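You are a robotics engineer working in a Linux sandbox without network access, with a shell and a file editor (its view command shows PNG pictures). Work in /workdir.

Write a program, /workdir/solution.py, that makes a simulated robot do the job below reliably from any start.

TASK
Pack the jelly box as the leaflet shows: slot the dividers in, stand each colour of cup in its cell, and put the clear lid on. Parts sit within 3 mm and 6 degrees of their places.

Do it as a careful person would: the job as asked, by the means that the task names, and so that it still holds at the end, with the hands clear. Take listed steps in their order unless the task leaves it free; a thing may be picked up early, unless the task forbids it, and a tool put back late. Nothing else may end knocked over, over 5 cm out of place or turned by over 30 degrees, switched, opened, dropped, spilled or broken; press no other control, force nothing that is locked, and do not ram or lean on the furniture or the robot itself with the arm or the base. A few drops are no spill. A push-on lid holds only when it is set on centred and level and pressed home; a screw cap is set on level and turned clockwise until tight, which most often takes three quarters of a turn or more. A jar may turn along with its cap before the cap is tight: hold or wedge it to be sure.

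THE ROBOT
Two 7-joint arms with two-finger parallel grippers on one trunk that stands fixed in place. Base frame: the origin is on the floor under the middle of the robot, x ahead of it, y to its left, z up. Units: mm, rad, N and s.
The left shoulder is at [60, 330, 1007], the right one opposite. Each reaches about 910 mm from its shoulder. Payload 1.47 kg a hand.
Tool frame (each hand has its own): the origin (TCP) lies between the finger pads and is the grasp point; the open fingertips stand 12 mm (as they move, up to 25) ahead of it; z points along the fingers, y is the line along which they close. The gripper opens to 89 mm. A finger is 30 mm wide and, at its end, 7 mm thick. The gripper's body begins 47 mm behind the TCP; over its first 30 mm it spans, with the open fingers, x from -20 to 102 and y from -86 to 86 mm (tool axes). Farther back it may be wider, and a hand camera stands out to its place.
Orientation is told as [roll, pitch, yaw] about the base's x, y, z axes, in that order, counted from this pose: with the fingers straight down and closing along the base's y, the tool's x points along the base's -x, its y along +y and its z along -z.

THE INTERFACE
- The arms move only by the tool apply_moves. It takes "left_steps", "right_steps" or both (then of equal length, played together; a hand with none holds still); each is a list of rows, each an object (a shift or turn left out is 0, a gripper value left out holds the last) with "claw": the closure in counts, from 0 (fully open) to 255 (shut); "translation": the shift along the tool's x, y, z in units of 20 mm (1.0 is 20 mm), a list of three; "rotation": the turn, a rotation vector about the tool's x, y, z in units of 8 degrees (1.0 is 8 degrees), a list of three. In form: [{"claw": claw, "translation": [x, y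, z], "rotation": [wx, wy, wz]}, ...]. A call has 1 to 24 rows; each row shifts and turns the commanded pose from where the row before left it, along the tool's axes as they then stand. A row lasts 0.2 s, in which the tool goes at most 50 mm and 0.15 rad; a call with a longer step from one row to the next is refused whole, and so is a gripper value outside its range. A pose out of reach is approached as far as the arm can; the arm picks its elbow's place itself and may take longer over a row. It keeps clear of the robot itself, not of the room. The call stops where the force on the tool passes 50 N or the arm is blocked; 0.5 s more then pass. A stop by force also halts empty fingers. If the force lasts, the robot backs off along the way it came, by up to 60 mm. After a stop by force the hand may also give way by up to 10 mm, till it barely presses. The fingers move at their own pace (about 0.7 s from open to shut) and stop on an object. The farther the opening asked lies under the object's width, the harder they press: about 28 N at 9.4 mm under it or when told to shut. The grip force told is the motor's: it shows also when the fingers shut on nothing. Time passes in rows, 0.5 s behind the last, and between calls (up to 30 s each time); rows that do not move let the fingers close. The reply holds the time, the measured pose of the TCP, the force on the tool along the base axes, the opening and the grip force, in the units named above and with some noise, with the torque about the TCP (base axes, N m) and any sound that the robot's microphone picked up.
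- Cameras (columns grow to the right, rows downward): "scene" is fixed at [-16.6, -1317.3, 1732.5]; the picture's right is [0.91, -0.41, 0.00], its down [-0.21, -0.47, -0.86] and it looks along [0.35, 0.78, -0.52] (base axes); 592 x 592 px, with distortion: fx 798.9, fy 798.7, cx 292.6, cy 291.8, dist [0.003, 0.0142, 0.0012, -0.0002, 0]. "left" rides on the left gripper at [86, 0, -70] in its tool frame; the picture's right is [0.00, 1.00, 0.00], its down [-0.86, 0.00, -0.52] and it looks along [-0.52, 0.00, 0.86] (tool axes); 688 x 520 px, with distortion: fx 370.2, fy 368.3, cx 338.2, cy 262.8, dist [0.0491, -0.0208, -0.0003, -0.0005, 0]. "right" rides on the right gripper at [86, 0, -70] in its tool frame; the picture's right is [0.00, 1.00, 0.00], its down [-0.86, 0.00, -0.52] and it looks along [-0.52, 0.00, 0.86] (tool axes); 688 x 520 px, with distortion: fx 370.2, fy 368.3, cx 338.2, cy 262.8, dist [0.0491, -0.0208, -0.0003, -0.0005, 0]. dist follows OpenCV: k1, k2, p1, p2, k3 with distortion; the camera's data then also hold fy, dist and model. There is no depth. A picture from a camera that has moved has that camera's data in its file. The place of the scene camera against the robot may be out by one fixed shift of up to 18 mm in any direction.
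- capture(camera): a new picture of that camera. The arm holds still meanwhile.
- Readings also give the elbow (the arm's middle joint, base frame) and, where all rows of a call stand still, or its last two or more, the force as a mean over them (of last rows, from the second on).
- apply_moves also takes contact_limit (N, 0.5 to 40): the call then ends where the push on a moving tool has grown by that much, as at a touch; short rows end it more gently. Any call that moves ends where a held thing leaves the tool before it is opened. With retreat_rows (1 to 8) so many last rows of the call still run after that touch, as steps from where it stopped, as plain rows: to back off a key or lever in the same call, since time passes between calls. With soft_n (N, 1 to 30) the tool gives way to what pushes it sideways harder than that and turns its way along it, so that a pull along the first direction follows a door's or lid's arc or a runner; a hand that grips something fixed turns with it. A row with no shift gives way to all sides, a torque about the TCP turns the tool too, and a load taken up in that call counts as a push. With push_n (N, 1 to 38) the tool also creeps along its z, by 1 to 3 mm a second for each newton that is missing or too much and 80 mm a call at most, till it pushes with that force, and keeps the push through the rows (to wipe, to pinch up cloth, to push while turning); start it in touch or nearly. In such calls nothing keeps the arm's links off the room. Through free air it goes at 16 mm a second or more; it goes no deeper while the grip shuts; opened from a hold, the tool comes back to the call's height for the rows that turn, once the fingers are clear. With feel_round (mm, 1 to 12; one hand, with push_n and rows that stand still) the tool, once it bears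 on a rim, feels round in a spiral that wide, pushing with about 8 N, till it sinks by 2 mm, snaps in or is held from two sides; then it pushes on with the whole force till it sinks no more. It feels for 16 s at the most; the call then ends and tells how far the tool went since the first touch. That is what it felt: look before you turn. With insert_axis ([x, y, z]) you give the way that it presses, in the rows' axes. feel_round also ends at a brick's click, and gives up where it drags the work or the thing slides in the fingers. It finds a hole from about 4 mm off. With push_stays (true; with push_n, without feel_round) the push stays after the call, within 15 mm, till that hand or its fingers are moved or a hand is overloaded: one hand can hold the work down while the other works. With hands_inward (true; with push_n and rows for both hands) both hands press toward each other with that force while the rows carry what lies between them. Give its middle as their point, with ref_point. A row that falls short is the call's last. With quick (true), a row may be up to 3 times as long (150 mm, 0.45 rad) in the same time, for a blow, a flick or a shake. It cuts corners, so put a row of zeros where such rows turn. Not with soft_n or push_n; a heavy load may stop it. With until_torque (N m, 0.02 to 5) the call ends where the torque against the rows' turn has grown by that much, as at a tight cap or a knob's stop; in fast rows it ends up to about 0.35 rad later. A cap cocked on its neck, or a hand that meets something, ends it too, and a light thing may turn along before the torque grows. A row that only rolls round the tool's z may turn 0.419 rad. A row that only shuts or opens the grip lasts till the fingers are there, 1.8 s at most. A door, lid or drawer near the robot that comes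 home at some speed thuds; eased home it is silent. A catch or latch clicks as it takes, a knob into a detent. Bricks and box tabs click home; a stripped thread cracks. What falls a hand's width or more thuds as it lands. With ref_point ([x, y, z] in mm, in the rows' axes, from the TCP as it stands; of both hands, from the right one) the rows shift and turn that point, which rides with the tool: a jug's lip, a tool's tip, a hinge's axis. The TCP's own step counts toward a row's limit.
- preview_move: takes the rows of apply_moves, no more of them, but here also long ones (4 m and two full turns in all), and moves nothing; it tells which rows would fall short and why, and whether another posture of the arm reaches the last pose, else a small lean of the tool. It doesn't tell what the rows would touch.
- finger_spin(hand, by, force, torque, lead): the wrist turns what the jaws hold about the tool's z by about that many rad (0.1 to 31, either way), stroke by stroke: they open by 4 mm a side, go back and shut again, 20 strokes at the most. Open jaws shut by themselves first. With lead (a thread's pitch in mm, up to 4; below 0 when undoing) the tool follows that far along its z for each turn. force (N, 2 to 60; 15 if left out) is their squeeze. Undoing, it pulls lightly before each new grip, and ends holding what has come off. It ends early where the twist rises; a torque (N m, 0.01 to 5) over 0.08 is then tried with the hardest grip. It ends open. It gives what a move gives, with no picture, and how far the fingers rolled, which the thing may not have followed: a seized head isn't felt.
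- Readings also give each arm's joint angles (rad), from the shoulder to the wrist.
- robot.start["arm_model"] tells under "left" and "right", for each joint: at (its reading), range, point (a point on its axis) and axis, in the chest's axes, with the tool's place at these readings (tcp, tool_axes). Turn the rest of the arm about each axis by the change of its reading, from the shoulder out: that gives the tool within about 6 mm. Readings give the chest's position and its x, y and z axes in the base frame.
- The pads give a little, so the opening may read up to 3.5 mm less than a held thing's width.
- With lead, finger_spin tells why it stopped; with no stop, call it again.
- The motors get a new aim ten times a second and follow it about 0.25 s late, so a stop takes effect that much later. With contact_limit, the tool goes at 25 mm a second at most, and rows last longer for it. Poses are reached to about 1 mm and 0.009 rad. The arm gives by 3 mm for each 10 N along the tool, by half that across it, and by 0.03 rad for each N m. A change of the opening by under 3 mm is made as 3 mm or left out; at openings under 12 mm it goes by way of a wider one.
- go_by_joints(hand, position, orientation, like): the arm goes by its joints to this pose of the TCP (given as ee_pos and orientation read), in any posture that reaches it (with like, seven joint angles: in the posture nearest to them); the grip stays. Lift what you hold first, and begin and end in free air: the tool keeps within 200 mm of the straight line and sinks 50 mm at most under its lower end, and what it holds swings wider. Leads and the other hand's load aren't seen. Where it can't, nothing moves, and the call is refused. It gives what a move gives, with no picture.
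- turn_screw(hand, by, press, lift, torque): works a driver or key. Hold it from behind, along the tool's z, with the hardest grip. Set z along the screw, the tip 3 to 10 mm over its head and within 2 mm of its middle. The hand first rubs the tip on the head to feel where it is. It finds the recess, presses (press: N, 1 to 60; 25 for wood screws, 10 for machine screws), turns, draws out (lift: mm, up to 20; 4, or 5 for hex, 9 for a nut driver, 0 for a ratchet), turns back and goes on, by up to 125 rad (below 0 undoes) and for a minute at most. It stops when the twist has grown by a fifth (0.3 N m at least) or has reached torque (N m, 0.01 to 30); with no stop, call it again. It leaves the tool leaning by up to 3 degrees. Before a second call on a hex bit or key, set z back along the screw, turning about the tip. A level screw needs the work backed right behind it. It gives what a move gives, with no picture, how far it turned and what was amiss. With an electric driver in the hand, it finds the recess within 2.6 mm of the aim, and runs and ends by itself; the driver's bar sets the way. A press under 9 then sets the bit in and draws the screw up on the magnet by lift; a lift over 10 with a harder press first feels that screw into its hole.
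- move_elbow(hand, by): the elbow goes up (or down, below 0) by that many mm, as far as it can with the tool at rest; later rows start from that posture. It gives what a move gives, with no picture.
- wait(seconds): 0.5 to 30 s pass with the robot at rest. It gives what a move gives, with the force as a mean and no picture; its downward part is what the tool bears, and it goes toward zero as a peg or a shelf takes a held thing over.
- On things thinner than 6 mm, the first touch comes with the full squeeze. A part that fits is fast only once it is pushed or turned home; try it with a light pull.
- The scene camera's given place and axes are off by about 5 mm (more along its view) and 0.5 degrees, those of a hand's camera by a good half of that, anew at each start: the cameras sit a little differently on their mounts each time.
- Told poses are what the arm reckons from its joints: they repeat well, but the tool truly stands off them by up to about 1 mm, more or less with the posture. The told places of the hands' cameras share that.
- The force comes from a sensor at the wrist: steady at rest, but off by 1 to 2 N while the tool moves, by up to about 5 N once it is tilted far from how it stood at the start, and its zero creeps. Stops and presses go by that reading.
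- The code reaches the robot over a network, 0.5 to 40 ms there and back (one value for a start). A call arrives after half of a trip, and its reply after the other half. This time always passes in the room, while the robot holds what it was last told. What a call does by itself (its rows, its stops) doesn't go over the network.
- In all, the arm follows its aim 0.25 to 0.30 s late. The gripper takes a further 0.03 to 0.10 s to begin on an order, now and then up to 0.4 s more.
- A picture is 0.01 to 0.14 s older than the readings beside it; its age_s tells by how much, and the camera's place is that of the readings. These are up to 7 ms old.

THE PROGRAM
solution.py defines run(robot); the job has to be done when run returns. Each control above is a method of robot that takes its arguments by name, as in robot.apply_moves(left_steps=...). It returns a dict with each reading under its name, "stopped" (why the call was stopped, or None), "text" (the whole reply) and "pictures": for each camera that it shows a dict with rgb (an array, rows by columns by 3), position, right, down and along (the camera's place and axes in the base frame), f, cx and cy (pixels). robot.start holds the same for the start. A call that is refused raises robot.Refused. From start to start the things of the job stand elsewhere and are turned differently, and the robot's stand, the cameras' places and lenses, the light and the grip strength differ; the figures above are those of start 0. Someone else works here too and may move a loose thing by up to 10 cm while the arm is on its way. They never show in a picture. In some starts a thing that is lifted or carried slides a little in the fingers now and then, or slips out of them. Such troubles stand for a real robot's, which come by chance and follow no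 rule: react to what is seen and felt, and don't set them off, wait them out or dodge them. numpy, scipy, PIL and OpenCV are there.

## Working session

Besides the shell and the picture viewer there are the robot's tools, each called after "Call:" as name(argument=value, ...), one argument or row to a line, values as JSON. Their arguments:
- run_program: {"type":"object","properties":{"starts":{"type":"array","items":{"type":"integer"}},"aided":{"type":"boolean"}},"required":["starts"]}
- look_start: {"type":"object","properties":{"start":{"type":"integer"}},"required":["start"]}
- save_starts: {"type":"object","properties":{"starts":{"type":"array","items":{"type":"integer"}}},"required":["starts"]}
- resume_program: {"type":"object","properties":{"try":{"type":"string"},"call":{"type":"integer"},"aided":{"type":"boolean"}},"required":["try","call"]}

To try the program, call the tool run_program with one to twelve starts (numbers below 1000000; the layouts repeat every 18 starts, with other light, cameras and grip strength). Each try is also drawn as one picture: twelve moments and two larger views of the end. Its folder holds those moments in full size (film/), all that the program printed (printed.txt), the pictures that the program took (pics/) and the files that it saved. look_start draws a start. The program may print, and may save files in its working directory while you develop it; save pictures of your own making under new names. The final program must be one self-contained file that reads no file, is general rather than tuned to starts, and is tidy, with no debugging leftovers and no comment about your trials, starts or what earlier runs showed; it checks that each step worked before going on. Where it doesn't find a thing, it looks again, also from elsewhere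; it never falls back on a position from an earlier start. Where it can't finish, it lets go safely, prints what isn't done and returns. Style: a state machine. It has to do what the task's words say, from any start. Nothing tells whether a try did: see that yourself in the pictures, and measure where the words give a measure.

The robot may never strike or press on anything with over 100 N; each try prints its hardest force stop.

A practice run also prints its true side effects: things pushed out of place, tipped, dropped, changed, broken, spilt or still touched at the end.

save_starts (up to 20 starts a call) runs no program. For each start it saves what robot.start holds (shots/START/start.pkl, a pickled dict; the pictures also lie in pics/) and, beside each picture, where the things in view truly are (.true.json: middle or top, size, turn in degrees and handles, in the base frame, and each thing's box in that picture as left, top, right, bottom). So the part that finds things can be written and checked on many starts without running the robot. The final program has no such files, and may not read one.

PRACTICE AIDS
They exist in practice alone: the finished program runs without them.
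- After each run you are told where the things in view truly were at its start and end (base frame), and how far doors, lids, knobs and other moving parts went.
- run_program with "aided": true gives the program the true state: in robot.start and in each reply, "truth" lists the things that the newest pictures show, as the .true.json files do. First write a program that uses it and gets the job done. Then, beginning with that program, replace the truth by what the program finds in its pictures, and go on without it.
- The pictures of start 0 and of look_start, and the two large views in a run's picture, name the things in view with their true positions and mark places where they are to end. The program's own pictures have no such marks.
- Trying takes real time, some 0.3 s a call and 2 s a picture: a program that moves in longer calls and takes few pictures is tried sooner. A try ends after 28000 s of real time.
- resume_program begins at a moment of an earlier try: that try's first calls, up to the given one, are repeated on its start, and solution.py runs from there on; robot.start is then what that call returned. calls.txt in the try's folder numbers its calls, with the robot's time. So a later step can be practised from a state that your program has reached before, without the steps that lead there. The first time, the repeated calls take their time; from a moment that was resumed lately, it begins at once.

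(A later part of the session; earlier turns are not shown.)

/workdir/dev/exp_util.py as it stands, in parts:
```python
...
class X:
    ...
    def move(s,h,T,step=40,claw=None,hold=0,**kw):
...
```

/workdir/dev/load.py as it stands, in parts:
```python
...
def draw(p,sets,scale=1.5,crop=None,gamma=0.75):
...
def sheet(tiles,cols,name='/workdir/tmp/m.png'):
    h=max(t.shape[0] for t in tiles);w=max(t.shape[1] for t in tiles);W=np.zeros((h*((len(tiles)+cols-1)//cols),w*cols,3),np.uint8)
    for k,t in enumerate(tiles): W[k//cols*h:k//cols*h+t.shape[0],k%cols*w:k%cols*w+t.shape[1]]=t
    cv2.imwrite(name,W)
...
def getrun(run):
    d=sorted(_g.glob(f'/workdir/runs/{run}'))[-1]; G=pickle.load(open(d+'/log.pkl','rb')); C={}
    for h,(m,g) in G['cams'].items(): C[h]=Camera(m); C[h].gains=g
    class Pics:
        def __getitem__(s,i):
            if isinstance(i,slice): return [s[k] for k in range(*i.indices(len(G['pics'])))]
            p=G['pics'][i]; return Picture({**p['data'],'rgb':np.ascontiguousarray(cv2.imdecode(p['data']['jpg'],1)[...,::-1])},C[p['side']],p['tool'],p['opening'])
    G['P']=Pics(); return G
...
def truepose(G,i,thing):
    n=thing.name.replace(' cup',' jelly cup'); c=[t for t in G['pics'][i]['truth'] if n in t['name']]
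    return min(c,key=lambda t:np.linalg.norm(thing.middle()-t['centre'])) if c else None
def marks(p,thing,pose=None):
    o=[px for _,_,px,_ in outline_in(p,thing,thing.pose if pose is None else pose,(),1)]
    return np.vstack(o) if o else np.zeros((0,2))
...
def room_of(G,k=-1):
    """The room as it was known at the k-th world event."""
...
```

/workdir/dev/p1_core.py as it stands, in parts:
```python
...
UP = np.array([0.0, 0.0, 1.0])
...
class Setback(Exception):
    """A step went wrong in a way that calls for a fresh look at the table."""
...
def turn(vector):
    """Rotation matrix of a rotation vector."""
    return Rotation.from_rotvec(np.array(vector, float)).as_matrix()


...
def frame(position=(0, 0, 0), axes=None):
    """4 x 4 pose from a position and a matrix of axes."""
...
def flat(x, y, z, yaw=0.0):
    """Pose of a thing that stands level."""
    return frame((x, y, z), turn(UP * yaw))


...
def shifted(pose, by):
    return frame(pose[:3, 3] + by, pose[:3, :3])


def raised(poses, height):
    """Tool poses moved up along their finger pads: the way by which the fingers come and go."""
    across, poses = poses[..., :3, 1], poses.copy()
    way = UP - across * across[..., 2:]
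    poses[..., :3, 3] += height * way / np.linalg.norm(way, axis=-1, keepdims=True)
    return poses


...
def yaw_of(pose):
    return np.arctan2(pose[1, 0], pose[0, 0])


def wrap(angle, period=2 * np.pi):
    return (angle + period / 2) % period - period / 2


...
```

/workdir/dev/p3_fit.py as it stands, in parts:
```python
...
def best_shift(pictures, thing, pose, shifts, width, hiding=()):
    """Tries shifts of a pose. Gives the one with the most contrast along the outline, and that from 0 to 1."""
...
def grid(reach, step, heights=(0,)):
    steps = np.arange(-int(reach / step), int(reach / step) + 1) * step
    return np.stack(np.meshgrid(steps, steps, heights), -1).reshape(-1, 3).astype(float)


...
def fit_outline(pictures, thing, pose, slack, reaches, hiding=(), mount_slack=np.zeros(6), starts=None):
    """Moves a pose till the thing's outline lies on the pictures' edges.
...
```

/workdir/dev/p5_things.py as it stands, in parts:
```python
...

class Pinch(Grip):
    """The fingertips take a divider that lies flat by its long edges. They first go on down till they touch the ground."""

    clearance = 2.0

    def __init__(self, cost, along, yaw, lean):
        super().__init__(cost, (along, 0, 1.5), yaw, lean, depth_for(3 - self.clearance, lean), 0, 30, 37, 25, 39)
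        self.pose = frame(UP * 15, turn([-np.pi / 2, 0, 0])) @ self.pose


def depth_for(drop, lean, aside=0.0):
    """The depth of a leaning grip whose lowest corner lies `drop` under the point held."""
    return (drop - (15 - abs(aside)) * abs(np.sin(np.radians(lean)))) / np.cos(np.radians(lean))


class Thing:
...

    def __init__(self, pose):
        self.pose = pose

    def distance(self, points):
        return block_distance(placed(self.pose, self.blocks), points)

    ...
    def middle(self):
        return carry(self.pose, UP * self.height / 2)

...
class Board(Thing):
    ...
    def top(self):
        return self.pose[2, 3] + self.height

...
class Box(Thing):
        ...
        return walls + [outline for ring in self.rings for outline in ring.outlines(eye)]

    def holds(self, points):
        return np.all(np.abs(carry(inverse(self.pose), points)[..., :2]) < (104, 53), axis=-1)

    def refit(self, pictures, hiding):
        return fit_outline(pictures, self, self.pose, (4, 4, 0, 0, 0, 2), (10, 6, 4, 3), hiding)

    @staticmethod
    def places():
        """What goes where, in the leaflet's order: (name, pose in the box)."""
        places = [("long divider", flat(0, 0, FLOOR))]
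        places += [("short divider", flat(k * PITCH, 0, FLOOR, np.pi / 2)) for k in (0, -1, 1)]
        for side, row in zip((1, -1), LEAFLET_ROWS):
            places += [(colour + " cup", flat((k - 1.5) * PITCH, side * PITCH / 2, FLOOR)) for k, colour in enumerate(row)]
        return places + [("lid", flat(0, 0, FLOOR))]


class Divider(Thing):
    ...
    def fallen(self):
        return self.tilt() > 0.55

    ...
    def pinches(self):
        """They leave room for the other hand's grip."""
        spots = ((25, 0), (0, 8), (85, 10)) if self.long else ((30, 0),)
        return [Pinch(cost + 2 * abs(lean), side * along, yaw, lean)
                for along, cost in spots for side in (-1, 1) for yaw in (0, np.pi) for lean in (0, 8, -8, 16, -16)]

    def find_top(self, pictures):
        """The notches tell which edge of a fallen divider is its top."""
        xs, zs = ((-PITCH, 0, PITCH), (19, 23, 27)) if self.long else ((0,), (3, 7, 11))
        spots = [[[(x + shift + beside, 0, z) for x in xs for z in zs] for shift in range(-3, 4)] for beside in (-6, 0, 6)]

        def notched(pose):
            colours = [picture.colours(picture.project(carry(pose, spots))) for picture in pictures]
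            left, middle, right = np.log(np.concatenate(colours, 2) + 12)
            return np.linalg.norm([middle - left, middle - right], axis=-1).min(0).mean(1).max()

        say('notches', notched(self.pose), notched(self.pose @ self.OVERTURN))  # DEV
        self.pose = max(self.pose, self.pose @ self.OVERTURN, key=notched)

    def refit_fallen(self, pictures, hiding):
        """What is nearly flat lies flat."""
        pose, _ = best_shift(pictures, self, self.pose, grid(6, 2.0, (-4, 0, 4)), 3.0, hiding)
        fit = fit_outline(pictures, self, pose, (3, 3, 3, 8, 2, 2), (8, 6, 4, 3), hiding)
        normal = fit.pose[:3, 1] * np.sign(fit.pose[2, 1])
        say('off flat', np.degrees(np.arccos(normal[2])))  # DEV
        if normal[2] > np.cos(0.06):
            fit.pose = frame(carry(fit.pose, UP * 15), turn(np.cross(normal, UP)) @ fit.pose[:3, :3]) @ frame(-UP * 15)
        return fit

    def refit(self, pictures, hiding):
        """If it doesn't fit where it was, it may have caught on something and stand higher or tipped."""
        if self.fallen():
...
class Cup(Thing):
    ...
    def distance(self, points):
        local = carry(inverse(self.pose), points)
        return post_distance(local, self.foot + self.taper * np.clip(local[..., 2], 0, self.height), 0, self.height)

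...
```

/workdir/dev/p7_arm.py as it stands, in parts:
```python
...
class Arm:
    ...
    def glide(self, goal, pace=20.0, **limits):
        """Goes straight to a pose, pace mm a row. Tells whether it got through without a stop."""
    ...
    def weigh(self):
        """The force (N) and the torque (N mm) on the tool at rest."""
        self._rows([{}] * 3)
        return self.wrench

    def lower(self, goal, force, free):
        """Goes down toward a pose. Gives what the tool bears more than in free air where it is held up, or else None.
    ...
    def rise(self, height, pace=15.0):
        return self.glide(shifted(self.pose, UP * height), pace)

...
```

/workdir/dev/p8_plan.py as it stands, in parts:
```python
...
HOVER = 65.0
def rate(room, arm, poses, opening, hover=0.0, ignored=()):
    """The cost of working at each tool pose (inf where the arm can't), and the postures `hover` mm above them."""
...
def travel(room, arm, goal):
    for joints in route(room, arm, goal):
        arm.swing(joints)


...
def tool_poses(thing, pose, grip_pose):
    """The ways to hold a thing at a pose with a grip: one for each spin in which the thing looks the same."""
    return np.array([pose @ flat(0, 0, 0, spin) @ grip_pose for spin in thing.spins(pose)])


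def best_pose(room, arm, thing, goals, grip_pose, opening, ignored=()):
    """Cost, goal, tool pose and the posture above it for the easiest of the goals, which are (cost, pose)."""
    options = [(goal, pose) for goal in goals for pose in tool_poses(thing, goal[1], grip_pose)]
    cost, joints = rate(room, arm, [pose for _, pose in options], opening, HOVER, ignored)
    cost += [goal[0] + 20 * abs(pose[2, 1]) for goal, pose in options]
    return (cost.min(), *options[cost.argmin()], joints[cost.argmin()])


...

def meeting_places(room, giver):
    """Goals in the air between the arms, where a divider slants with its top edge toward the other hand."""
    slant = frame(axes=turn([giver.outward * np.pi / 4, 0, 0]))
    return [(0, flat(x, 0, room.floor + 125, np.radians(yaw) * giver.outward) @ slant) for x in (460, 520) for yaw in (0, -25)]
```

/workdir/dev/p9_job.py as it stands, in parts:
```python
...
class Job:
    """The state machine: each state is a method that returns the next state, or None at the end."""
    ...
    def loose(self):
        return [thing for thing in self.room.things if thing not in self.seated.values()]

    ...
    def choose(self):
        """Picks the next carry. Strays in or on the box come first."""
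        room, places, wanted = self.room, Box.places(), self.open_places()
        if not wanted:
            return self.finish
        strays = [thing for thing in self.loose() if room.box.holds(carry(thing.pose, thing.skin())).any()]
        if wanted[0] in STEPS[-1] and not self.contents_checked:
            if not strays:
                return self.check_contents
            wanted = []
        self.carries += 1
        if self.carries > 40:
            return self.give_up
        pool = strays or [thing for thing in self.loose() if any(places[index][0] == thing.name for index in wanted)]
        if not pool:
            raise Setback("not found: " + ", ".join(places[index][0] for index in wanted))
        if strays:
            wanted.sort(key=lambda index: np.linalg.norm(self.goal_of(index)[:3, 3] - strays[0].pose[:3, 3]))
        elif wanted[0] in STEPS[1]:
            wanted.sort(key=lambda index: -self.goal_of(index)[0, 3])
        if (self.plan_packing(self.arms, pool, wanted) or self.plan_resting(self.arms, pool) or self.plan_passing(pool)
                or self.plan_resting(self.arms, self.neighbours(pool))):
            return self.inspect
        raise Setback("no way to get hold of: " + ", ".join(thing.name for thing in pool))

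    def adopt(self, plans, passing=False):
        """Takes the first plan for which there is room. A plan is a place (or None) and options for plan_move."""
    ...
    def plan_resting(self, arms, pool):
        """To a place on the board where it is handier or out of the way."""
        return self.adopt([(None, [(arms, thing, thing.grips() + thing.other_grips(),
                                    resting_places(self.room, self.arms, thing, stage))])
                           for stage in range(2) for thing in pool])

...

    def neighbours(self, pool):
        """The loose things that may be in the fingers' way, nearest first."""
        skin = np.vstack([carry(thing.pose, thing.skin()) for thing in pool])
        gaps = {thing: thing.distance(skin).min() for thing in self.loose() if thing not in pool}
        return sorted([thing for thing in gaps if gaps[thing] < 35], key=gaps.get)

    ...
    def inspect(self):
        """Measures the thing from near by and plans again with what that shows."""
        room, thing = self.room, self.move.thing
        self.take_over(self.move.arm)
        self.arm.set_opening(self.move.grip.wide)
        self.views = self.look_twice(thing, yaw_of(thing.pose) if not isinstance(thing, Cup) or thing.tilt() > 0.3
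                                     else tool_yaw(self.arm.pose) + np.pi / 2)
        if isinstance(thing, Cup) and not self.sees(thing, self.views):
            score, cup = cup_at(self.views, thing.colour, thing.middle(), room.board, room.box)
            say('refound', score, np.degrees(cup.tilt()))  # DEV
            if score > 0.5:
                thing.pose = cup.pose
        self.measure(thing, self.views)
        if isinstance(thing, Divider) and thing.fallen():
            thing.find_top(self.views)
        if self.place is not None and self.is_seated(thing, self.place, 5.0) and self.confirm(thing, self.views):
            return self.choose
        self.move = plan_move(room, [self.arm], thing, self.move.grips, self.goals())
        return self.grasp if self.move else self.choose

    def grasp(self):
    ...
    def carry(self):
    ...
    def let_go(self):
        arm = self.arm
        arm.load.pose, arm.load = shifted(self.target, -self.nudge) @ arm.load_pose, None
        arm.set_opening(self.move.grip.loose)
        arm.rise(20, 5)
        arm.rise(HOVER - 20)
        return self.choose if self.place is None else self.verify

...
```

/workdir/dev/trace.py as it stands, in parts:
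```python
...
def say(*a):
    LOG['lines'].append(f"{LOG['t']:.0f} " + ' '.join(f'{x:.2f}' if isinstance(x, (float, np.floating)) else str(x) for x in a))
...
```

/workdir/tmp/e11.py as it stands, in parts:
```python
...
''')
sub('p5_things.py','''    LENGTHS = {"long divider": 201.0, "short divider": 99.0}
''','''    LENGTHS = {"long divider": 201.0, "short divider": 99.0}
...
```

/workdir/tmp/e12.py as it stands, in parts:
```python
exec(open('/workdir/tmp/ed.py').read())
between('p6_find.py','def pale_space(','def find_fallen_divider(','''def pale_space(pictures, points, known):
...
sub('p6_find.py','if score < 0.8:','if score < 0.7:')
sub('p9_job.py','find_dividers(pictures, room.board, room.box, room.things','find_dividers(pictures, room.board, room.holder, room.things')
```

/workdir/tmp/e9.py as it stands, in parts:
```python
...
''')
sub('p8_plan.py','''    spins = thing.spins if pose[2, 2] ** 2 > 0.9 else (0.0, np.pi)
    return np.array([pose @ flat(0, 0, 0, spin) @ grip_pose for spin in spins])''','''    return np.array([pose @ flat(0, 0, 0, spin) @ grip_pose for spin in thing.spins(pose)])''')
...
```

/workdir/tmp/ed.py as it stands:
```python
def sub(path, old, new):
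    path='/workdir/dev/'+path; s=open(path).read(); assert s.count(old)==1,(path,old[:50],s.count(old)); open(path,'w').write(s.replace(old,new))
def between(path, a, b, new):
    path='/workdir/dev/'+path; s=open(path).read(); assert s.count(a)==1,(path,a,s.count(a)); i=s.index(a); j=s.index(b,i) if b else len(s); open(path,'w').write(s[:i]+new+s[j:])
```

```bash
cd /workdir && for s in 22 24 28; do echo "#### $s"; grep "DROP\|SETBACK\|grip \|touched\|off flat\|notches\|hand_over\|dropped\|down \|Traceback" runs/015_start$s/log.txt | cut -c1-130 | head -60; done
```

```text
#### 22
160 dropped l False 0.65 0.60
160 dropped l True 0.29 0.12
160 dropped s False 0.73 0.58
160 dropped s True 0.31 0.57
160 dropped s False 0.71 0.53
160 dropped s True 0.31 0.56
160 dropped s False 0.69 0.55
160 dropped s True 0.31 0.57
210 grip long divider right cost 10 18 [0.1 0.4 0.7] 2.40 24.60 
213 DROP long divider 0.00 [ 542.1 -154.4  881.9]
216 SETBACK the long divider has slipped out of the fingers
289 dropped l False 0.41 0.22
289 dropped l True 0.52 0.84
350 grip short divider right cost 60 80 [ 0.2 -0.1 -0.2] 2.40 24.60 
355 == set_down p66 cpu106
375 down -0.00 [ 0.4 -0.7] [ -0.6  -1.6   4.7 180.  -20.   10. ]
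390 off flat 2.60
390 notches 0.02 1.21
394 off flat 5.63
407 touched [-0.2  0.3 -1.3] [  0.4   0.2   2.2 -50.   60.  -10. ]
409 grip long divider right cost 0 27 [-0.2  0.3 -2. ] 22.50 1.40 
412 SETBACK the fingers missed the long divider
511 dropped l False 0.46 0.57
511 dropped l True 0.59 0.82
511 dropped s False 0.80 0.95
511 dropped s True 0.41 0.98
559 off flat 5.78
559 notches 0.01 1.33
566 off flat 3.52
579 touched [-0.2 -0.3 -0.6] [  1.3  -0.7   2.8  50.  -50.  -40. ]
582 grip long divider right cost 0 33 [-0.2 -0.3 -2. ] 21.90 0.00 
585 SETBACK the fingers missed the long divider
660 dropped l False 0.42 0.49
660 dropped l True 0.57 0.82
660 dropped s False 0.78 0.90
660 dropped s True 0.42 0.91
708 off flat 5.18
708 notches 0.01 1.33
714 off flat 4.28
728 touched [-0.1  0.1 -0.9] [ -0.1  -0.8   2.5  30.  -70.    0. ]
731 grip long divider right cost 0 30 [-0.1  0.1 -2. ] 22.50 0.10 
734 SETBACK the fingers missed the long divider
810 dropped l False 0.48 0.57
810 dropped l True 0.54 0.86
810 dropped s False 0.83 0.98
810 dropped s True 0.39 0.95
858 off flat 5.85
858 notches 0.01 1.20
865 off flat 4.21
878 touched [ 0.4  0.4 -1.2] [ -0.7  -0.3   2.5  50.  -40.    0. ]
880 grip long divider right cost 0 30 [ 0.4  0.4 -2. ] 22.50 0.80 
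883 SETBACK the fingers missed the long divider
#### 24
222 grip long divider left cost 0 9 [-0.5  0.3 -0.9] 2.40 21.80 
226 DROP long divider 0.60 [565.4 -20.6 878.5]
228 SETBACK the long divider has slipped out of the fingers
303 dropped l False 0.49 0.70
303 dropped l True 0.18 0.16
303 dropped s False 0.70 0.58
303 dropped s True 0.36 0.63
363 grip long divider left cost 0 8 [-0.2 -0.1  0.4] 2.40 21.50 
372 == set_down p68 cpu90
389 down 7.50 [-0.1 -0.6] [ -0.5  -0.4   4.1 210.   40.   30. ]
395 == set_down p70 cpu90
410 down 20.90 [0.2 0.2] [  -0.1    0.7    2.5 -190.     0.     0. ]
414 == set_down p71 cpu90
427 down 21.90 [ 0.7 -0.3] [  -0.1    1.1    2.4 -280.    60.   -40. ]
431 == set_down p72 cpu90
449 down -1.80 [0.4 0.1] [  -1.     0.7    4.3 -170.     0.   -40. ]
482 grip short divider left cost 0 11 [1.1 0.4 0.6] 2.40 21.50 
485 DROP short divider -1.00 [ 521.7 -118.9  849.3]
487 SETBACK the short divider has slipped out of the fingers
635 grip short divider right cost 0 11 [ 0.2  0.1 -0.7] 2.40 21.80 
646 == set_down p106 cpu128
663 down 0.10 [ 0.1 -0.1] [-0.3 -0.7  3.5 10.  70.   0. ]
695 grip short divider right cost 0 14 [-0.2  0.4 -0.3] 2.40 21.40 
700 DROP short divider 0.35 [ 522.3 -130.8  920.4]
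703 SETBACK the short divider has slipped out of the fingers
781 dropped s False 0.34 0.47
781 dropped s True 0.47 0.75
832 grip short divider left cost 0 11 [-0.6 -0.2 -0.7] 2.40 21.60 
843 == set_down p140 cpu159
861 down 0.40 [0.7 0. ] [ -0.3   0.3   4.3  30.  180.  -10. ]
913 grip lid right cost 0 49 [-0.4 -0.  -0.6] 40.00 23.90 
917 == set_down p145 cpu172
934 down -1.80 [-0.2  0.5] [  -1.6   -0.4    4.1  -20.  -130.    10. ]
970 grip lid right cost 0 48 [-0.   0.  -0.7] 40.00 22.20 
974 == set_down p148 cpu184
988 down -0.90 [0.3 0.3] [ -1.   -0.6   4.6  50.  240.  110. ]
1025 grip lid right cost 0 48 [ 0.5  0.3 -0.5] 40.00 24.80 
1029 == set_down p151 cpu198
1047 down -0.50 [0.9 0.3] [  -1.2    0.3    4.8 -150.  -120.   -20. ]
1086 grip lid right cost 0 48 [-0.3  0.1 -0.3] 40.00 22.80 
1090 == set_down p154 cpu213
1106 down -0.20 [-0.5 -0.6] [  0.5  -0.4   3.2  80.  180.  -10. ]
1141 grip lid right cost 0 48 [-0.1  0.2  0.7] 40.00 24.70 
1145 == set_down p157 cpu224
1160 down 2.60 [0.4 0.2] [ -0.3  -0.4   4.2 -20.  110.  -20. ]
1195 grip lid right cost 0 48 [ 0.2 -0.4  0.7] 40.00 22.60 
1199 == set_down p160 cpu235
1217 down -1.40 [-0.  -0.5] [  0.5   0.4   3.6  10.  -30.  -40. ]
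1254 grip lid right cost 0 48 [0.1 0.2 0.4] 40.00 24.90 
1258 == set_down p163 cpu247
1275 down -1.00 [-0.3 -0.2] [  1.2   0.    3.3 100.  -10.  -70. ]
1310 grip lid right cost 0 48 [ 0.1 -0.6  0.5] 40.00 22.30 
1314 == set_down p166 cpu258
1332 down -1.00 [ 0.6 -0.1] [  -1.6   -0.4    4.3    0.  -140.   -10. ]
1366 grip lid right cost 0 48 [ 0.8  0.5 -0.2] 40.00 24.50 
1370 == set_down p169 cpu269
1386 down -1.10 [-0.2 -0.3] [  0.7   0.2   3.4 -10.   70.    0. ]
1422 grip lid right cost 0 48 [-0.1 -0.5 -0.4] 40.00 22.60 
1426 == set_down p172 cpu280
1439 down -1.00 [-0.1 -0.5] [  -1.8    0.1    3.7  -90.  -190.   -40. ]
#### 28
208 grip long divider right cost 0 8 [0.4 0.1 0.2] 2.30 24.20 
211 DROP long divider 0.00 [ 397.9 -118.5  879.6]
213 SETBACK the long divider has slipped out of the fingers
335 grip long divider left cost 0 8 [ 0.5 -0.4  0.6] 2.30 24.80 
346 == set_down p68 cpu78
360 down -0.10 [ 0.8 -1. ] [ -1.3   0.5   4.7  40.  120.    0. ]
391 grip short divider left cost 0 10 [0.2 0.  0. ] 2.30 24.00 
394 DROP short divider 0.00 [433.9 -60.  879. ]
396 SETBACK the short divider has slipped out of the fingers
485 dropped s False 0.42 0.09
485 dropped s True 0.53 0.86
537 grip short divider right cost 0 10 [ 0.5 -0.1 -0.5] 2.30 24.50 
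551 == set_down p102 cpu120
568 down 1.00 [0.7 0.1] [ -0.5  -0.7   4.1 -10.   40.   20. ]
600 grip short divider right cost 0 9 [-0.   1.8  1.7] 2.30 24.50 
606 DROP short divider 0.60 [519.2   9.5 900.1]
609 SETBACK the short divider has slipped out of the fingers
685 dropped s False 0.75 0.86
685 dropped s True 0.53 0.97
685 dropped s False 0.37 0.34
685 dropped s True 0.53 0.97
741 grip short divider left cost 0 10 [-0.   0.   0.5] 2.30 24.40 
752 == set_down p136 cpu159
763 SETBACK the short divider has slipped out of the fingers
837 dropped s False 0.32 0.22
837 dropped s True 0.50 0.82
837 dropped s False 0.32 0.22
837 dropped s True 0.41 0.81
878 off flat 5.52
878 notches 1.88 0.01
880 off flat 6.06
893 grip short divider right cost 0 29 [-0.5 -0.  -6.1] 30.00 16.40 
902 == hand_over p161 cpu195
920 grip short divider left cost 0 30 [-0.7  0.4 -0. ] 2.60 24.30 
940 == set_down p163 cpu195
958 down -0.40 [0.4 0.2] [  0.   -0.1   3.9 100.  -70.  -30. ]
978 off flat 5.03
978 notches 1.12 0.01
981 off flat 4.39
994 touched [ 0.4 -0.6 -2.9] [ -0.4   0.2   1.9  70.  -40.   10. ]
997 grip short divider left cost 0 27 [ 0.4 -0.6 -2. ] 22.10 0.10 
999 SETBACK the fingers missed the short divider
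1094 dropped s False 0.36 0.50
1094 dropped s True 0.51 0.82
1134 off flat 1.16
1134 notches 1.29 0.01
1136 off flat 0.87
1149 touched [ 0.5 -0.  -2.6] [  0.3  -0.1   2.5 -40.  100.   10. ]
1150 grip short divider right cost 0 25 [ 0.5 -0.  -2. ] 30.00 15.90 
1158 == hand_over p195 cpu237
1174 grip short divider left cost 0 30 [-0.1  0.3 -0.4] 2.30 24.50 
1193 == set_down p197 cpu237
1210 down -0.80 [ 0.1 -0.1] [ -1.    0.5   4.7 100.   20.   30. ]
```

```bash
cd /workdir && head -32 runs/015_start22/log.txt | cut -c1-260; sed -n 1,200p dev/p6_find.py
```

```text
0 == survey p0 cpu1
76 == find_table p24 cpu2
76 table 765.50 [673.   58.3 765.5] 0.67
76 == calibrate_cameras p24 cpu12
113 cal [674.1  59.7 766.8] [0.9 1.  1.  1.  0.8 0.7 0.8] [ 1.4 -0.8 -0.4]
123 touch True 772.65 [0.  0.3 0.5]
125 cal [674.1  59.7 768.6] [0.9 0.9 1.  1.  0.8 0.7 0.7] [ 0.1  0.7 -1.6]
160 cal [675.5  61.  768.6] [0.9 0.9 0.9 1.  0.9 0.9 0.9] [-1.8 -1.2 -8.9]
160 == recognise p38 cpu20
160 box [np.float64(0.76), np.float64(0.76)]
160 lon [0.56, 0.39, 0.53, 0.52]
160 in place l 0.07
160 in place s 0.08
160 in place s 0.06
160 in place s 0.13
160 dropped l False 0.65 0.60
160 dropped l True 0.29 0.12
160 dropped s False 0.73 0.58
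160 dropped s True 0.31 0.57
160 dropped s False 0.71 0.53
160 dropped s True 0.31 0.56
160 dropped s False 0.69 0.55
160 dropped s True 0.31 0.57
160 [('gre', 0, 1.0), ('red', 0, 1.0), ('pur', 0, 0.99), ('pur', 0, 0.98), ('ora', 0, 0.88), ('ora', 0, 0.84)]
160 [('gre', 84, 0.93), ('gre', 0, 0.48)]
160 [('red', 84, 0.97), ('red', 84, 0.5), ('red', 84, 0.5), ('red', 84, 0.47), ('red', 84, 0.39), ('red', 0, 0.39), ('red', 0, 0.37)]
160 world lid[-1.9  1.   0.7] lon[ 1.1  0.4 -0.9] sho[ 0.1 -0.2  0.1] sho[-0.5  0.   0.1] sho[-0.2 -0.4  0.1] gre[-2.  -2.  -0.4] red[ 0.   0.  -0.4] pur[-2.   1.  -0.4] pur[-3.   0.  -0.4] ora[ 3.   3.  -0.4] ora[ 0.   0.  -0.4] gre[-1.  -1.  -1.3] red[ 1.  -
160 == choose p38 cpu65
160 == inspect p38 cpu65
197 fit long divider p39 [100  94] [112  94] moved [0.1 1.4 0.8] [ 0.  -1.1  0.9] err[-0.2  0.5 -0. ] tilt 0/0 yaw0.2
197 seat long divider [-177.5 -212.4    1.3] [79.7  0. ]
197 == grasp p40 cpu65


# ---------------------------------------------------------------- finding the things in a set of pictures

WORK_AREA = np.array([[200.0, -700.0], [1000.0, 700.0]])


class TopView:
    """Pictures laid over each other on one level: what lies on that level comes out sharp."""

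    def __init__(self, pictures, level, area=WORK_AREA, step=3.0):
        self.corner, self.step = area[0], step
        xs, ys = [np.arange(low, high, step) for low, high in area.T]
        self.points = np.stack(np.meshgrid(xs, ys, [level], indexing="ij"), -1)[:, :, 0]
        self.layers = []
        for picture in pictures:
            pixels = picture.project(self.points.reshape(-1, 3))
            shown = picture.shows(pixels)
            self.layers.append((shown, picture.colours(pixels[shown])))

    def mean(self, measure, unseen=0.0):
        total, count = np.zeros((2, self.points[..., 0].size), np.float32)
        for shown, colours in self.layers:
            total[shown] += measure(colours)
            count[shown] += 1
        return np.where(count > 0, total / np.maximum(count, 1), unseen).reshape(self.points.shape[:2])

    def like(self, name):
        return self.mean(lambda colours: likeness(colours, name))

    def peaks(self, image, least):
        """Where an image has its peaks, highest first."""
        peaks = (image == ndimage.maximum_filter(image, int(27 / self.step))) & (image > least)
        return self.points[peaks][np.argsort(-image[peaks])]

    def discs(self, radius):
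        """How sharply the colour changes all round a circle about each point, from 0 to 1."""
        image = np.dstack([self.mean(lambda colours: np.log(colours[:, k] + 12)) for k in range(3)])
        changes = []
        for way in ROUND[::3]:
            inner, outer, beyond = [ndimage.shift(image, way * (radius + by) / self.step, order=1) for by in (-2.5, 2.5, 7.5)]
            changes.append(np.linalg.norm(inner - outer, axis=2) - np.linalg.norm(outer - beyond, axis=2))
        return np.tanh(np.array(changes) / 0.2).mean(0)

    def matches(self, image, strokes):
        """Where a pattern fits, best first: (score, x, y, yaw). strokes: (weight, points in the pattern's frame)."""
        half = int(max(np.linalg.norm(points, axis=1).max() for _, points in strokes) / self.step) + 1
        best, yaws = np.full(image.shape, -np.inf), np.zeros(image.shape)
        for yaw in np.linspace(0, np.pi, min(2 * half, 150), endpoint=False):
            kernel = np.zeros((2 * half + 1, 2 * half + 1), np.float32)
            for weight, points in strokes:
                cells = np.round(carry(flat(0, 0, 0, yaw), points)[:, :2] / self.step).astype(int) + half
                np.add.at(kernel, tuple(cells.T), weight / len(points))
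            score = cv2.filter2D(image.astype(np.float32), -1, kernel, borderType=cv2.BORDER_CONSTANT)
            yaws[score > best] = yaw
            best = np.maximum(best, score)
        peaks = best == ndimage.maximum_filter(best, int(30 / self.step))
        found = np.c_[best[peaks], self.points[peaks][:, :2], yaws[peaks]]
        return found[np.argsort(-found[:, 0])]


def dashes(*spans):
    """Points along stretches of the x axis, and their mirror images."""
    xs = np.concatenate([np.arange(low, high + 0.1) for low, high in spans])
    return np.outer(np.r_[xs, -xs], [1, 0, 0])


def loop(x, y):
    """Points round a rectangle with these half sizes."""
    corners = np.array([[x, y, 0], [-x, y, 0], [-x, -y, 0], [x, -y, 0], [x, y, 0]], float)
    return np.vstack([np.linspace(a, b, int(np.linalg.norm(a - b) / 2) + 1) for a, b in zip(corners, corners[1:])])


def find_box(pictures, level, area=WORK_AREA, hiding=()):
    """The box's walls: a dark, cool loop between warm colours. Gives the fit."""
    view = TopView(pictures, level + 22, area)
    walls = view.mean(lambda colours: ramp(blueness(colours), -0.15, 0) * ramp(colours.min(-1), 180, 140), 0.5)
    _, x, y, yaw = view.matches(walls, [(1, loop(103, 52)), (-0.6, loop(123, 72)), (-0.6, loop(83, 32))])[0]
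    box = Box(flat(x, y, level, yaw))
    return fit_outline(pictures, box, box.pose, (10, 10, 0, 0, 0, 4), (14, 8, 5, 3), hiding)


def calibrate(pictures, box, level_slack):
    """Corrects a camera's mount and colour cast from pictures of the box from all sides. Gives the box's pose."""
    camera, around = pictures[0].camera, box.pose[:2, 3] + [[-160], [160]]
    starts = [find_box([picture], box.pose[2, 3], around).pose for picture in pictures]
    starts = [start @ flat(0, 0, 0, np.pi * (start[:3, 0] @ box.pose[:3, 0] < 0)) for start in starts]
    mount = camera.mount
    fit = fit_outline(pictures, box, box.pose, (15, 15, level_slack, 0, 0, 3), (12, 12, 8, 4, 3),
                      mount_slack=(4, 4, 4, 1, 1, 1), starts=starts)
    say('cal', fit.pose[:3, 3], (fit.hits / fit.seen.clip(1)).round(2), fit.state[6:9])  # DEV
    if fit.share < 0.7 or np.any(fit.hits < 0.4 * fit.seen):
        camera.mount = mount
        raise Setback("the pictures of the box don't agree")
    beside = [picture.project(carry(fit.pose, loop(135, 85))) for picture in pictures]
    colours = np.vstack([picture.colours(pixels[picture.shows(pixels)]) for picture, pixels in zip(pictures, beside)])
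    camera.gains = camera.gains * (BOARD_TINT / np.median(colours / colours[:, 1:2].clip(1), axis=0)).astype(np.float32)
    return fit.pose


def find_board(pictures, level):
    view = TopView(pictures, level)
    _, x, y, yaw = view.matches(view.like("brown"), [(1, loop(*Board.half - 12)), (-1, loop(*Board.half + 12))])[0]
    board = Board(flat(x, y, level - Board.height, yaw))
    return Board(fit_outline(pictures, board, board.pose, (10, 10, 0, 0, 0, 2), (12, 8, 4)).pose)


def find_holder(pictures, board, box):
    """A block of warmer wood than the board."""
    view = TopView(pictures, board.top() + Holder.height)
    warmth = view.mean(lambda colours: np.clip(colours[:, 0] - colours[:, 2], 0, 130))
    warmth[box.holds(view.points) | (board.inset(view.points) < -60)] = 0
    _, x, y, yaw = view.matches(warmth, [(1, loop(108, 46)), (0.5, loop(70, 20)), (-1, loop(116, 54))])[0]
    return Holder(flat(x, y, board.top(), yaw))


def find_lid(pictures, level):
    """The cross of its red ribbons; it stands on the board, or askew on other things."""
    fits = []
    for foot, slack in ((level, (6, 6, 4, 2, 2, 3)), (level + 25, (6, 6, 10, 12, 8, 3))):
        view = TopView(pictures, foot + Lid.height)
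        _, x, y, yaw = view.matches(view.like("red"), [(1, loop(104, 2)), (-1, loop(104, 18)),
                                                       (0.6, loop(2, 53)), (-0.6, loop(18, 53))])[0]
        lid = Lid(flat(x, y, foot, yaw))
        fits.append(fit_outline(pictures, lid, lid.pose, slack, (16, 12, 8, 5, 3) if fits else (8, 5, 3)))
    fit = max(fits, key=lambda fit: fit.share)
    return [Lid(fit.pose)] if fit.share > 0.35 else []


def find_dividers(pictures, room, wanted):
    """Adds the dividers to the room's things, for the wanted places (name, pose): those in the holder, then the others."""
    missing = [name for name, _ in wanted if name in Divider.LENGTHS]
    for divider in dividers_in_holder(pictures, room.holder, list(missing)):
        room.things.append(divider)
        missing.remove(divider.name)
    for name, pose in wanted:
        if name in missing:
            fit = fit_outline(pictures, Divider(pose, name), pose, (1, 1, 1, 0, 0, 1), (3, 2), room.covers(room.box))
            say('in place', name[:1], fit.share)  # DEV
            if fit.share > 0.5:
                room.things.append(Divider(fit.pose, name))
                missing.remove(name)
    for name in missing:
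        room.things += find_dropped_divider(pictures, room, name)


def dividers_in_holder(pictures, holder, names):
    """Thin white lines, the long one broken by its notches."""
    foot = holder.pose[2, 3] + 5
    view = TopView(pictures, foot + Divider.height, holder.pose[:2, 3] + [[-150], [150]], 1.5)
    lines = white_lines(view.mean(whiteness)) * holder.holds(view.points)
    patterns = {"long divider": [(1, dashes((5, 46), (55, 99))), (-0.9, dashes((104, 108)))],
                "short divider": [(1, dashes((0, 48))), (-0.6, dashes((53, 60)))]}
    while names:
        found = []
        for name in sorted(set(names)):
            flanks = [(-0.3, patterns[name][0][1] + [0, side, 0]) for side in (-6, 6)]
            for score, x, y, yaw in view.matches(lines, patterns[name] + flanks)[:2]:
                divider = Divider(flat(x, y, foot, yaw), name)
                fit = fit_outline(pictures, divider, divider.pose, (4, 2, 2, 0, 0, 2), (4, 3))
                found.append((score * fit.share, Divider(fit.pose, name)))
        score, divider = max(found, key=lambda pair: pair[0])
        say(divider.name[:3], [round(float(s), 2) for s, d in found])  # DEV
        if score < 0.6:
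            return
        names.remove(divider.name)
        lines[divider.distance(view.points - UP) < 3] = 0
        yield divider


def white_spaces(pictures, points, known):
    """How much each point looks like a thin white line, and how pale, in the pictures that show it clear of known things."""
    blocks = [(middle, half + 2) for thing in known for middle, half in placed(thing.pose, thing.blocks)]
    sums = 0.0
    for picture in pictures:
        colours, clear = picture.smooth * picture.camera.gains, 1.0 - (picture.fingers | picture.mask(blocks))
        line = white_lines(whiteness(colours)) * ramp(blueness(colours), 0.05, -0.03)
        image = np.float32(np.dstack([line * clear, pallor(colours) * clear, clear]))
        sums = sums + cv2.remap(image, np.float32(picture.project(points)).reshape(len(points), -1, 2), None, cv2.INTER_LINEAR)
    return (sums[..., :2] / (sums[..., 2:] + 1.5)).reshape(-1, 2).T.reshape(2, *points.shape[:-1])


def breed(space, seeds, parts, sway):
    """Breeds random poses till a pattern fits a space best. Gives score and pose; all lengths count in cells.

    parts: (weight, xs, ys, zs) of the pattern's lattices. sway: how freely it turns about each of its axes."""
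    chance = np.random.default_rng(0)
    lattices = [np.stack(np.meshgrid(*spans), -1).reshape(-1, 3) for _, *spans in parts]
    weights = np.concatenate([np.full(len(lattice), part[0] / len(lattice)) for part, lattice in zip(parts, lattices)])
    poses = np.c_[chance.choice(seeds, 8000), chance.uniform(-1, 1, (8000, 3)) * [1.6 * (sway[0] > 0), 0.25, 1.6]]
    for spread in np.geomspace(3, 0.15, 16):
        spots = Rotation.from_euler("xyz", poses[:, 3:]).as_matrix() @ np.vstack(lattices).T + poses[:, :3, None]
        scores = ndimage.map_coordinates(space, spots.transpose(1, 0, 2), order=1, mode="nearest") @ weights
        best = poses[np.argsort(-scores)[:80]]
        jolts = chance.normal(0, spread, (1500, 6)) * (chance.random((1500, 6)) < 0.5) * np.r_[1, 1, 1, sway]
        poses = np.vstack([best, chance.choice(best, 1500) + jolts])
    return scores.max(), frame(best[0, :3], Rotation.from_euler("xyz", best[0, 3:]).as_matrix())


def find_dropped_divider(pictures, room, name):
```

```bash
cd /workdir && grep -n "fit long divider" runs/015_start22/log.txt | cut -c1-170; cat > tmp/v1.py <<'E'
exec(open('/workdir/dev/load.py').read())
G=getrun('015_start22')
ev=[e for e in G['events'] if e['kind']=='fit' and e['name']=='long divider']
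e=ev[3]; d=Divider(e['after'],'long divider'); tiles=[]
for i in range(e['n']-3,e['n']):
    p=G['P'][i]; tiles.append(draw(p,[],1)); 
    print(truepose(G,i,d))
tiles.append(draw(G['P'][e['n']-1],[(marks(G['P'][e['n']-1],d),(0,0,255))],1))
sheet(tiles,2)
E
python3 tmp/v1.py
```

```text
30:197 fit long divider p39 [100  94] [112  94] moved [0.1 1.4 0.8] [ 0.  -1.1  0.9] err[-0.2  0.5 -0. ] tilt 0/0 yaw0.2
33:199 fit long divider p40 [101  94 106] [112  94 106] moved [ 0.2 -0.1 -0.3] [-0.   0.3 -0.1] err[-0.1  0.7 -0.3] tilt 0/0 yaw0.1
75:390 fit long divider p67 [ 86 123] [137 130] moved [ 0.4  3.3 -0.3] [-6.8 -0.1 -0. ] err[ 0.1  1.  -0.4] tilt 90/90 yaw0.6
79:394 fit long divider p68 [136 117 141] [158 130 158] moved [-0.8  2.1  0. ] [-5.6 -0.   0. ] err[0.1 0.2 1.7] tilt 84/90 yaw0.5
105:559 fit long divider p94 [135 117] [158 130] moved [ 0.8  0.6 -0.4] [2.9 0.4 0.9] err[-0.3  0.7  1.4] tilt 84/90 yaw0.0
109:566 fit long divider p95 [146 120 146] [158 132 158] moved [-0.7 -1.1  0.5] [-2.3 -0.1 -0.1] err[ 0.  -0.1  0.3] tilt 94/90 yaw-0.0
135:708 fit long divider p121 [136 116] [158 130] moved [ 1.5 -0.5  0.9] [3.5 0.6 0.9] err[-0.8  1.   2. ] tilt 85/90 yaw0.2
139:714 fit long divider p122 [139 118 144] [158 131 158] moved [-0.8 -1.2  0.5] [-0.9  0.   0.2] err[-0.4  0.1  0.8] tilt 94/90 yaw0.3
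165:858 fit long divider p146 [134 113] [158 131] moved [0.1 0.2 0.5] [1.9 0.1 0.4] err[-0.2  1.   2.9] tilt 84/90 yaw0.7
169:865 fit long divider p147 [142  65 146] [158 132 158] moved [-0.7 -1.9  0.8] [-1.6  0.1  0.1] err[0.4 0.3 0.9] tilt 94/90 yaw0.7
{'name': 'long divider', 'centre': [557.0, -184.0, 787.0], 'size': [201.0, 3.0, 30.0], 'yaw': -89.0, 'tilt': 90, 'foot_top_z': [786.0, 788.0]}
{'name': 'long divider', 'centre': [557.0, -184.0, 787.0], 'size': [201.0, 3.0, 30.0], 'yaw': -89.0, 'tilt': 90, 'foot_top_z': [786.0, 788.0]}
{'name': 'long divider', 'centre': [557.0, -184.0, 787.0], 'size': [201.0, 3.0, 30.0], 'yaw': -89.0, 'tilt': 90, 'foot_top_z': [786.0, 788.0]}
```

View /workdir/tmp/m.png

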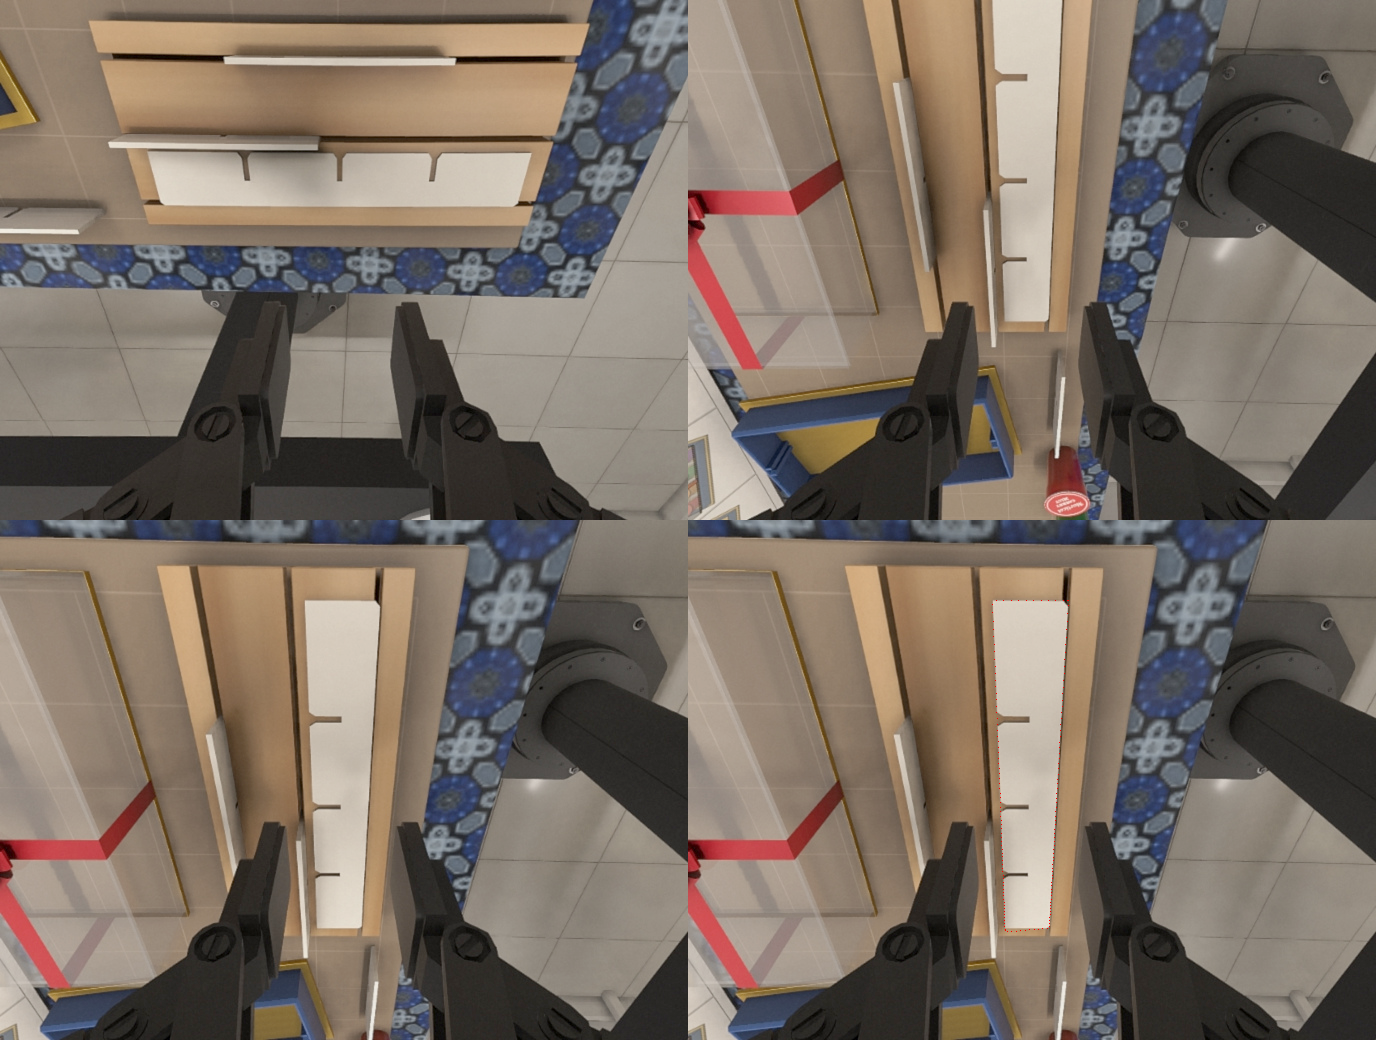

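```bash
cd /workdir && cat > tmp/e.py <<'E'
exec(open('/workdir/tmp/ed.py').read())
between('p5_things.py','    def refit_fallen(self','    def refit(self, pictures, hiding):\n        """If it doesn','''    def refit_fallen(self, pictures, hiding):
        """A slant across so narrow a face shows only roughly, so a slight one counts as none."""
        pose, _ = best_shift(pictures, self, self.pose, grid(6, 2.0, (-4, 0, 4)), 3.0, hiding)
        fit = fit_outline(pictures, self, pose, (3, 3, 3, 8, 2, 2), (8, 6, 4, 3), hiding)
        slant = wrap(np.arctan2(fit.pose[2, 2], fit.pose[2, 1]), np.pi)
        say('off flat', np.degrees(slant))  # DEV
        if abs(slant) < 0.17:
            level = fit.pose @ frame(UP * 15, turn([slant, 0, 0])) @ frame(-UP * 15)
            fit = fit_outline(pictures, self, level, (2, 2, 2, 0, 1, 1), (4, 3), hiding)
        return fit

''')
between('p5_things.py','class Pinch(Grip):','def depth_for','''ON_FACE = frame(UP * 15, turn([-np.pi / 2, 0, 0]))


class Pinch(Grip):
    """The fingertips take a divider that lies flat by its long edges. They first go on down till they touch the ground."""

    clearance = 2.0

    def __init__(self, cost, along, yaw, lean):
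        super().__init__(cost, (along, 0, 1.5), yaw, lean, depth_for(3 - self.clearance, lean), 0, 30, 37, 25, 39)
        self.pose = ON_FACE @ self.pose


class Press(Grip):
    """The shut fingertips stand just over the face of a divider that lies flat, ready to drag it."""

    def __init__(self, yaw, lean):
        super().__init__(2 * abs(lean), (0, 0, 1.5), np.radians(yaw), lean, depth_for(-3, lean), 0, 0, 0, 0, 0)
        self.pose = ON_FACE @ self.pose


''')
sub('p5_things.py','''    def find_top(self''','''    @staticmethod
    def presses():
        return [Press(yaw, lean) for yaw in (0, 90, 180, 270) for lean in (0, 10, -10)]

    def find_top(self''')
sub('p8_plan.py','''def meeting_places(''','''def open_ground(room, arm, thing):
    """Goals to which a divider that lies flat can be dragged straight, and where its edges can be pinched."""
    if abs(thing.pose[2, 1]) < 0.99:
        return []
    goals, heading = [], flat(0, 0, 0, yaw_of(thing.pose))
    rim = carry(thing.pose, thing.skin()) * [1, 1, 0] + UP * (thing.middle()[2] + 2)
    least = min(room.distance(rim, (thing,)).min() - 0.7, 1.5)
    for way in sorted(carry(heading, grid(1, 1 / 8) * [200, 56, 0]), key=np.linalg.norm):
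        path = np.linspace(0, 1, 16)[:, None] * way
        borne = room.distance(thing.middle() + path - UP * 4, (thing,)).max() < 2.5
        if borne and len(goals) < 12 and room.distance(rim + path[:, None], (thing,)).min() > least:
            goal = shifted(thing.pose, way)
            poses = np.vstack([tool_poses(thing, goal, pinch.pose) for pinch in thing.pinches()])
            cost = rate(room, arm, poses, 45, HOVER, (thing,))[0].min()
            if np.isfinite(cost):
                goals.append((cost + 0.05 * np.linalg.norm(way), goal))
    return goals


def meeting_places(''')
sub('p9_job.py','''                or self.plan_resting(self.arms, self.neighbours(pool))):''','''                or self.plan_dragging(pool) or self.plan_resting(self.arms, self.neighbours(pool))):''')
sub('p9_job.py','''    def neighbours(self, pool):
        """The loose things that may be in the fingers' way, nearest first."""
        skin = np.vstack([carry(thing.pose, thing.skin()) for thing in pool])
        gaps = {thing: thing.distance(skin).min() for thing in self.loose() if thing not in pool}
''','''    def plan_dragging(self, pool):
        """One that is hemmed in is first dragged into the open."""
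        return self.adopt([(None, [([arm], thing, thing.presses(), open_ground(self.room, arm, thing)) for arm in self.arms])
                           for thing in pool if isinstance(thing, Divider)])

    def neighbours(self, pool):
        """The loose things that may be in the fingers' way and haven't been moved yet, nearest first."""
        skin = np.vstack([carry(thing.pose, thing.skin()) for thing in pool])
        gaps = {thing: thing.distance(skin).min() for thing in self.loose() if thing not in pool and not thing.moved}
''')
sub('p5_things.py','''    def __init__(self, pose):
        self.pose = pose
''','''    def __init__(self, pose):
        self.pose, self.moved = pose, False
''')
sub('p9_job.py','''        arm.load.pose, arm.load = shifted(self.target, -self.nudge) @ arm.load_pose, None
''','''        arm.load.pose, arm.load.moved = shifted(self.target, -self.nudge) @ arm.load_pose, True
        arm.load = None
''')
sub('p9_job.py','''        return self.grasp if self.move else self.choose
''','''        if self.move is None:
            return self.choose
        return self.drag if isinstance(self.move.grip, Press) else self.grasp

    def drag(self):
        arm, thing, grip = self.arm, self.move.thing, self.move.grip
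        _, _, pose, above = best_pose(self.room, arm, thing, [(0, thing.pose)], grip.pose, 0)
        _, (_, goal), _, _ = best_pose(self.room, arm, thing, self.move.goals, grip.pose, 0, (thing,))
        travel(self.room, arm, above)
        touched = arm.lower(raised(pose, -9), 3, arm.weigh()) is not None and arm.pose[2, 3] < pose[2, 3] + 3
        if touched:
            arm.glide(shifted(arm.pose, (goal - thing.pose)[:3, 3]), 4, push_n=4)
            say('dragged', (goal - thing.pose)[:3, 3], (arm.pose - pose)[:3, 3], arm.wrench, arm.stopped)  # DEV
            thing.pose = goal
        arm.rise(HOVER, 8)
        if not touched:
            raise Setback(f"the fingers missed the {thing.name}")
        return self.choose
''')
E
python3 tmp/e.py; grep -n "def grid" -A6 dev/p*.py; cat > tmp/k4.py <<'E'
exec(open('/workdir/dev/load.py').read())
import time,sys
for run,k,seat in (('015_start24',3,(0,1,2)),('015_start22',1,())):
    G=getrun(run); room,arms,P=room_of(G,k)
    J=Job.__new__(Job); J.arms,J.room,J.seated,J.carries,J.contents_checked=arms,room,{},0,False; J.arm=arms[0]
    if seat:
        for t in room.things:
            if isinstance(t,Divider) and not t.fallen(): J.seated[len(J.seated)]=t
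    d=[t for t in room.things if isinstance(t,Divider) and t.fallen()][0]
    print(d.middle(),d.pose[2,:3].round(3).tolist(),room.board.top(),len(J.seated))
    t=time.time(); print([(round(c),(g-d.pose)[:3,3].round()) for c,g in open_ground(room,arms[0],d)],time.time()-t)
    t=time.time()
    try:
        s=J.choose(); m=J.move; print(s.__name__,m.thing.name,m.arm.side,round(m.cost),type(m.grip).__name__,m.grip.cost,J.passing,J.place,room.leeway,round(time.time()-t,1),m.goals[0][1][:3,3])
    except Setback as e: print(e)
E
python3 tmp/k4.py
```

```text
dev/p3_fit.py:78:def grid(reach, step, heights=(0,)):
dev/p3_fit.py-79-    steps = np.arange(-int(reach / step), int(reach / step) + 1) * step
dev/p3_fit.py-80-    return np.stack(np.meshgrid(steps, steps, heights), -1).reshape(-1, 3).astype(float)
dev/p3_fit.py-81-
dev/p3_fit.py-82-
dev/p3_fit.py-83-def find_edges(picture, pixels, normals, cue, reach):
dev/p3_fit.py-84-    """Looks along each normal for the fall of the cue. Gives the edges' pixels, and which were found."""
[ 554.3 -143.3  772.2] [0.0, -0.988, 0.152] 769.2546477738504 3
[] 4.5299530029296875e-06
inspect lid right 51 Grip 0 False None 0 7.9 [ 635.7 -110.2  769.3]
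[ 557.2 -183.4  789.9] [-0.0, -0.993, 0.118] 768.6474572267612 0
[(13, array([-21.,  -1.,   0.])), (9, array([-28.,  -1.,   0.])), (13, array([-20., -26.,   0.])), (12, array([-22.,  24.,   0.])), (6, array([-27., -26.,   0.])), (7, array([-29.,  24.,   0.])), (6, array([  1., -50.,   0.])), (6, array([-1., 50.,  0.])), (6, array([-8., 50.,  0.])), (6, array([ -6., -50.,   0.])), (6, array([-13., -50.,   0.])), (6, array([-15.,  50.,   0.]))] 2.515444040298462
inspect long divider right 22 Press 0 False None 0 6.6 [ 551.1 -183.5  788.1]
```

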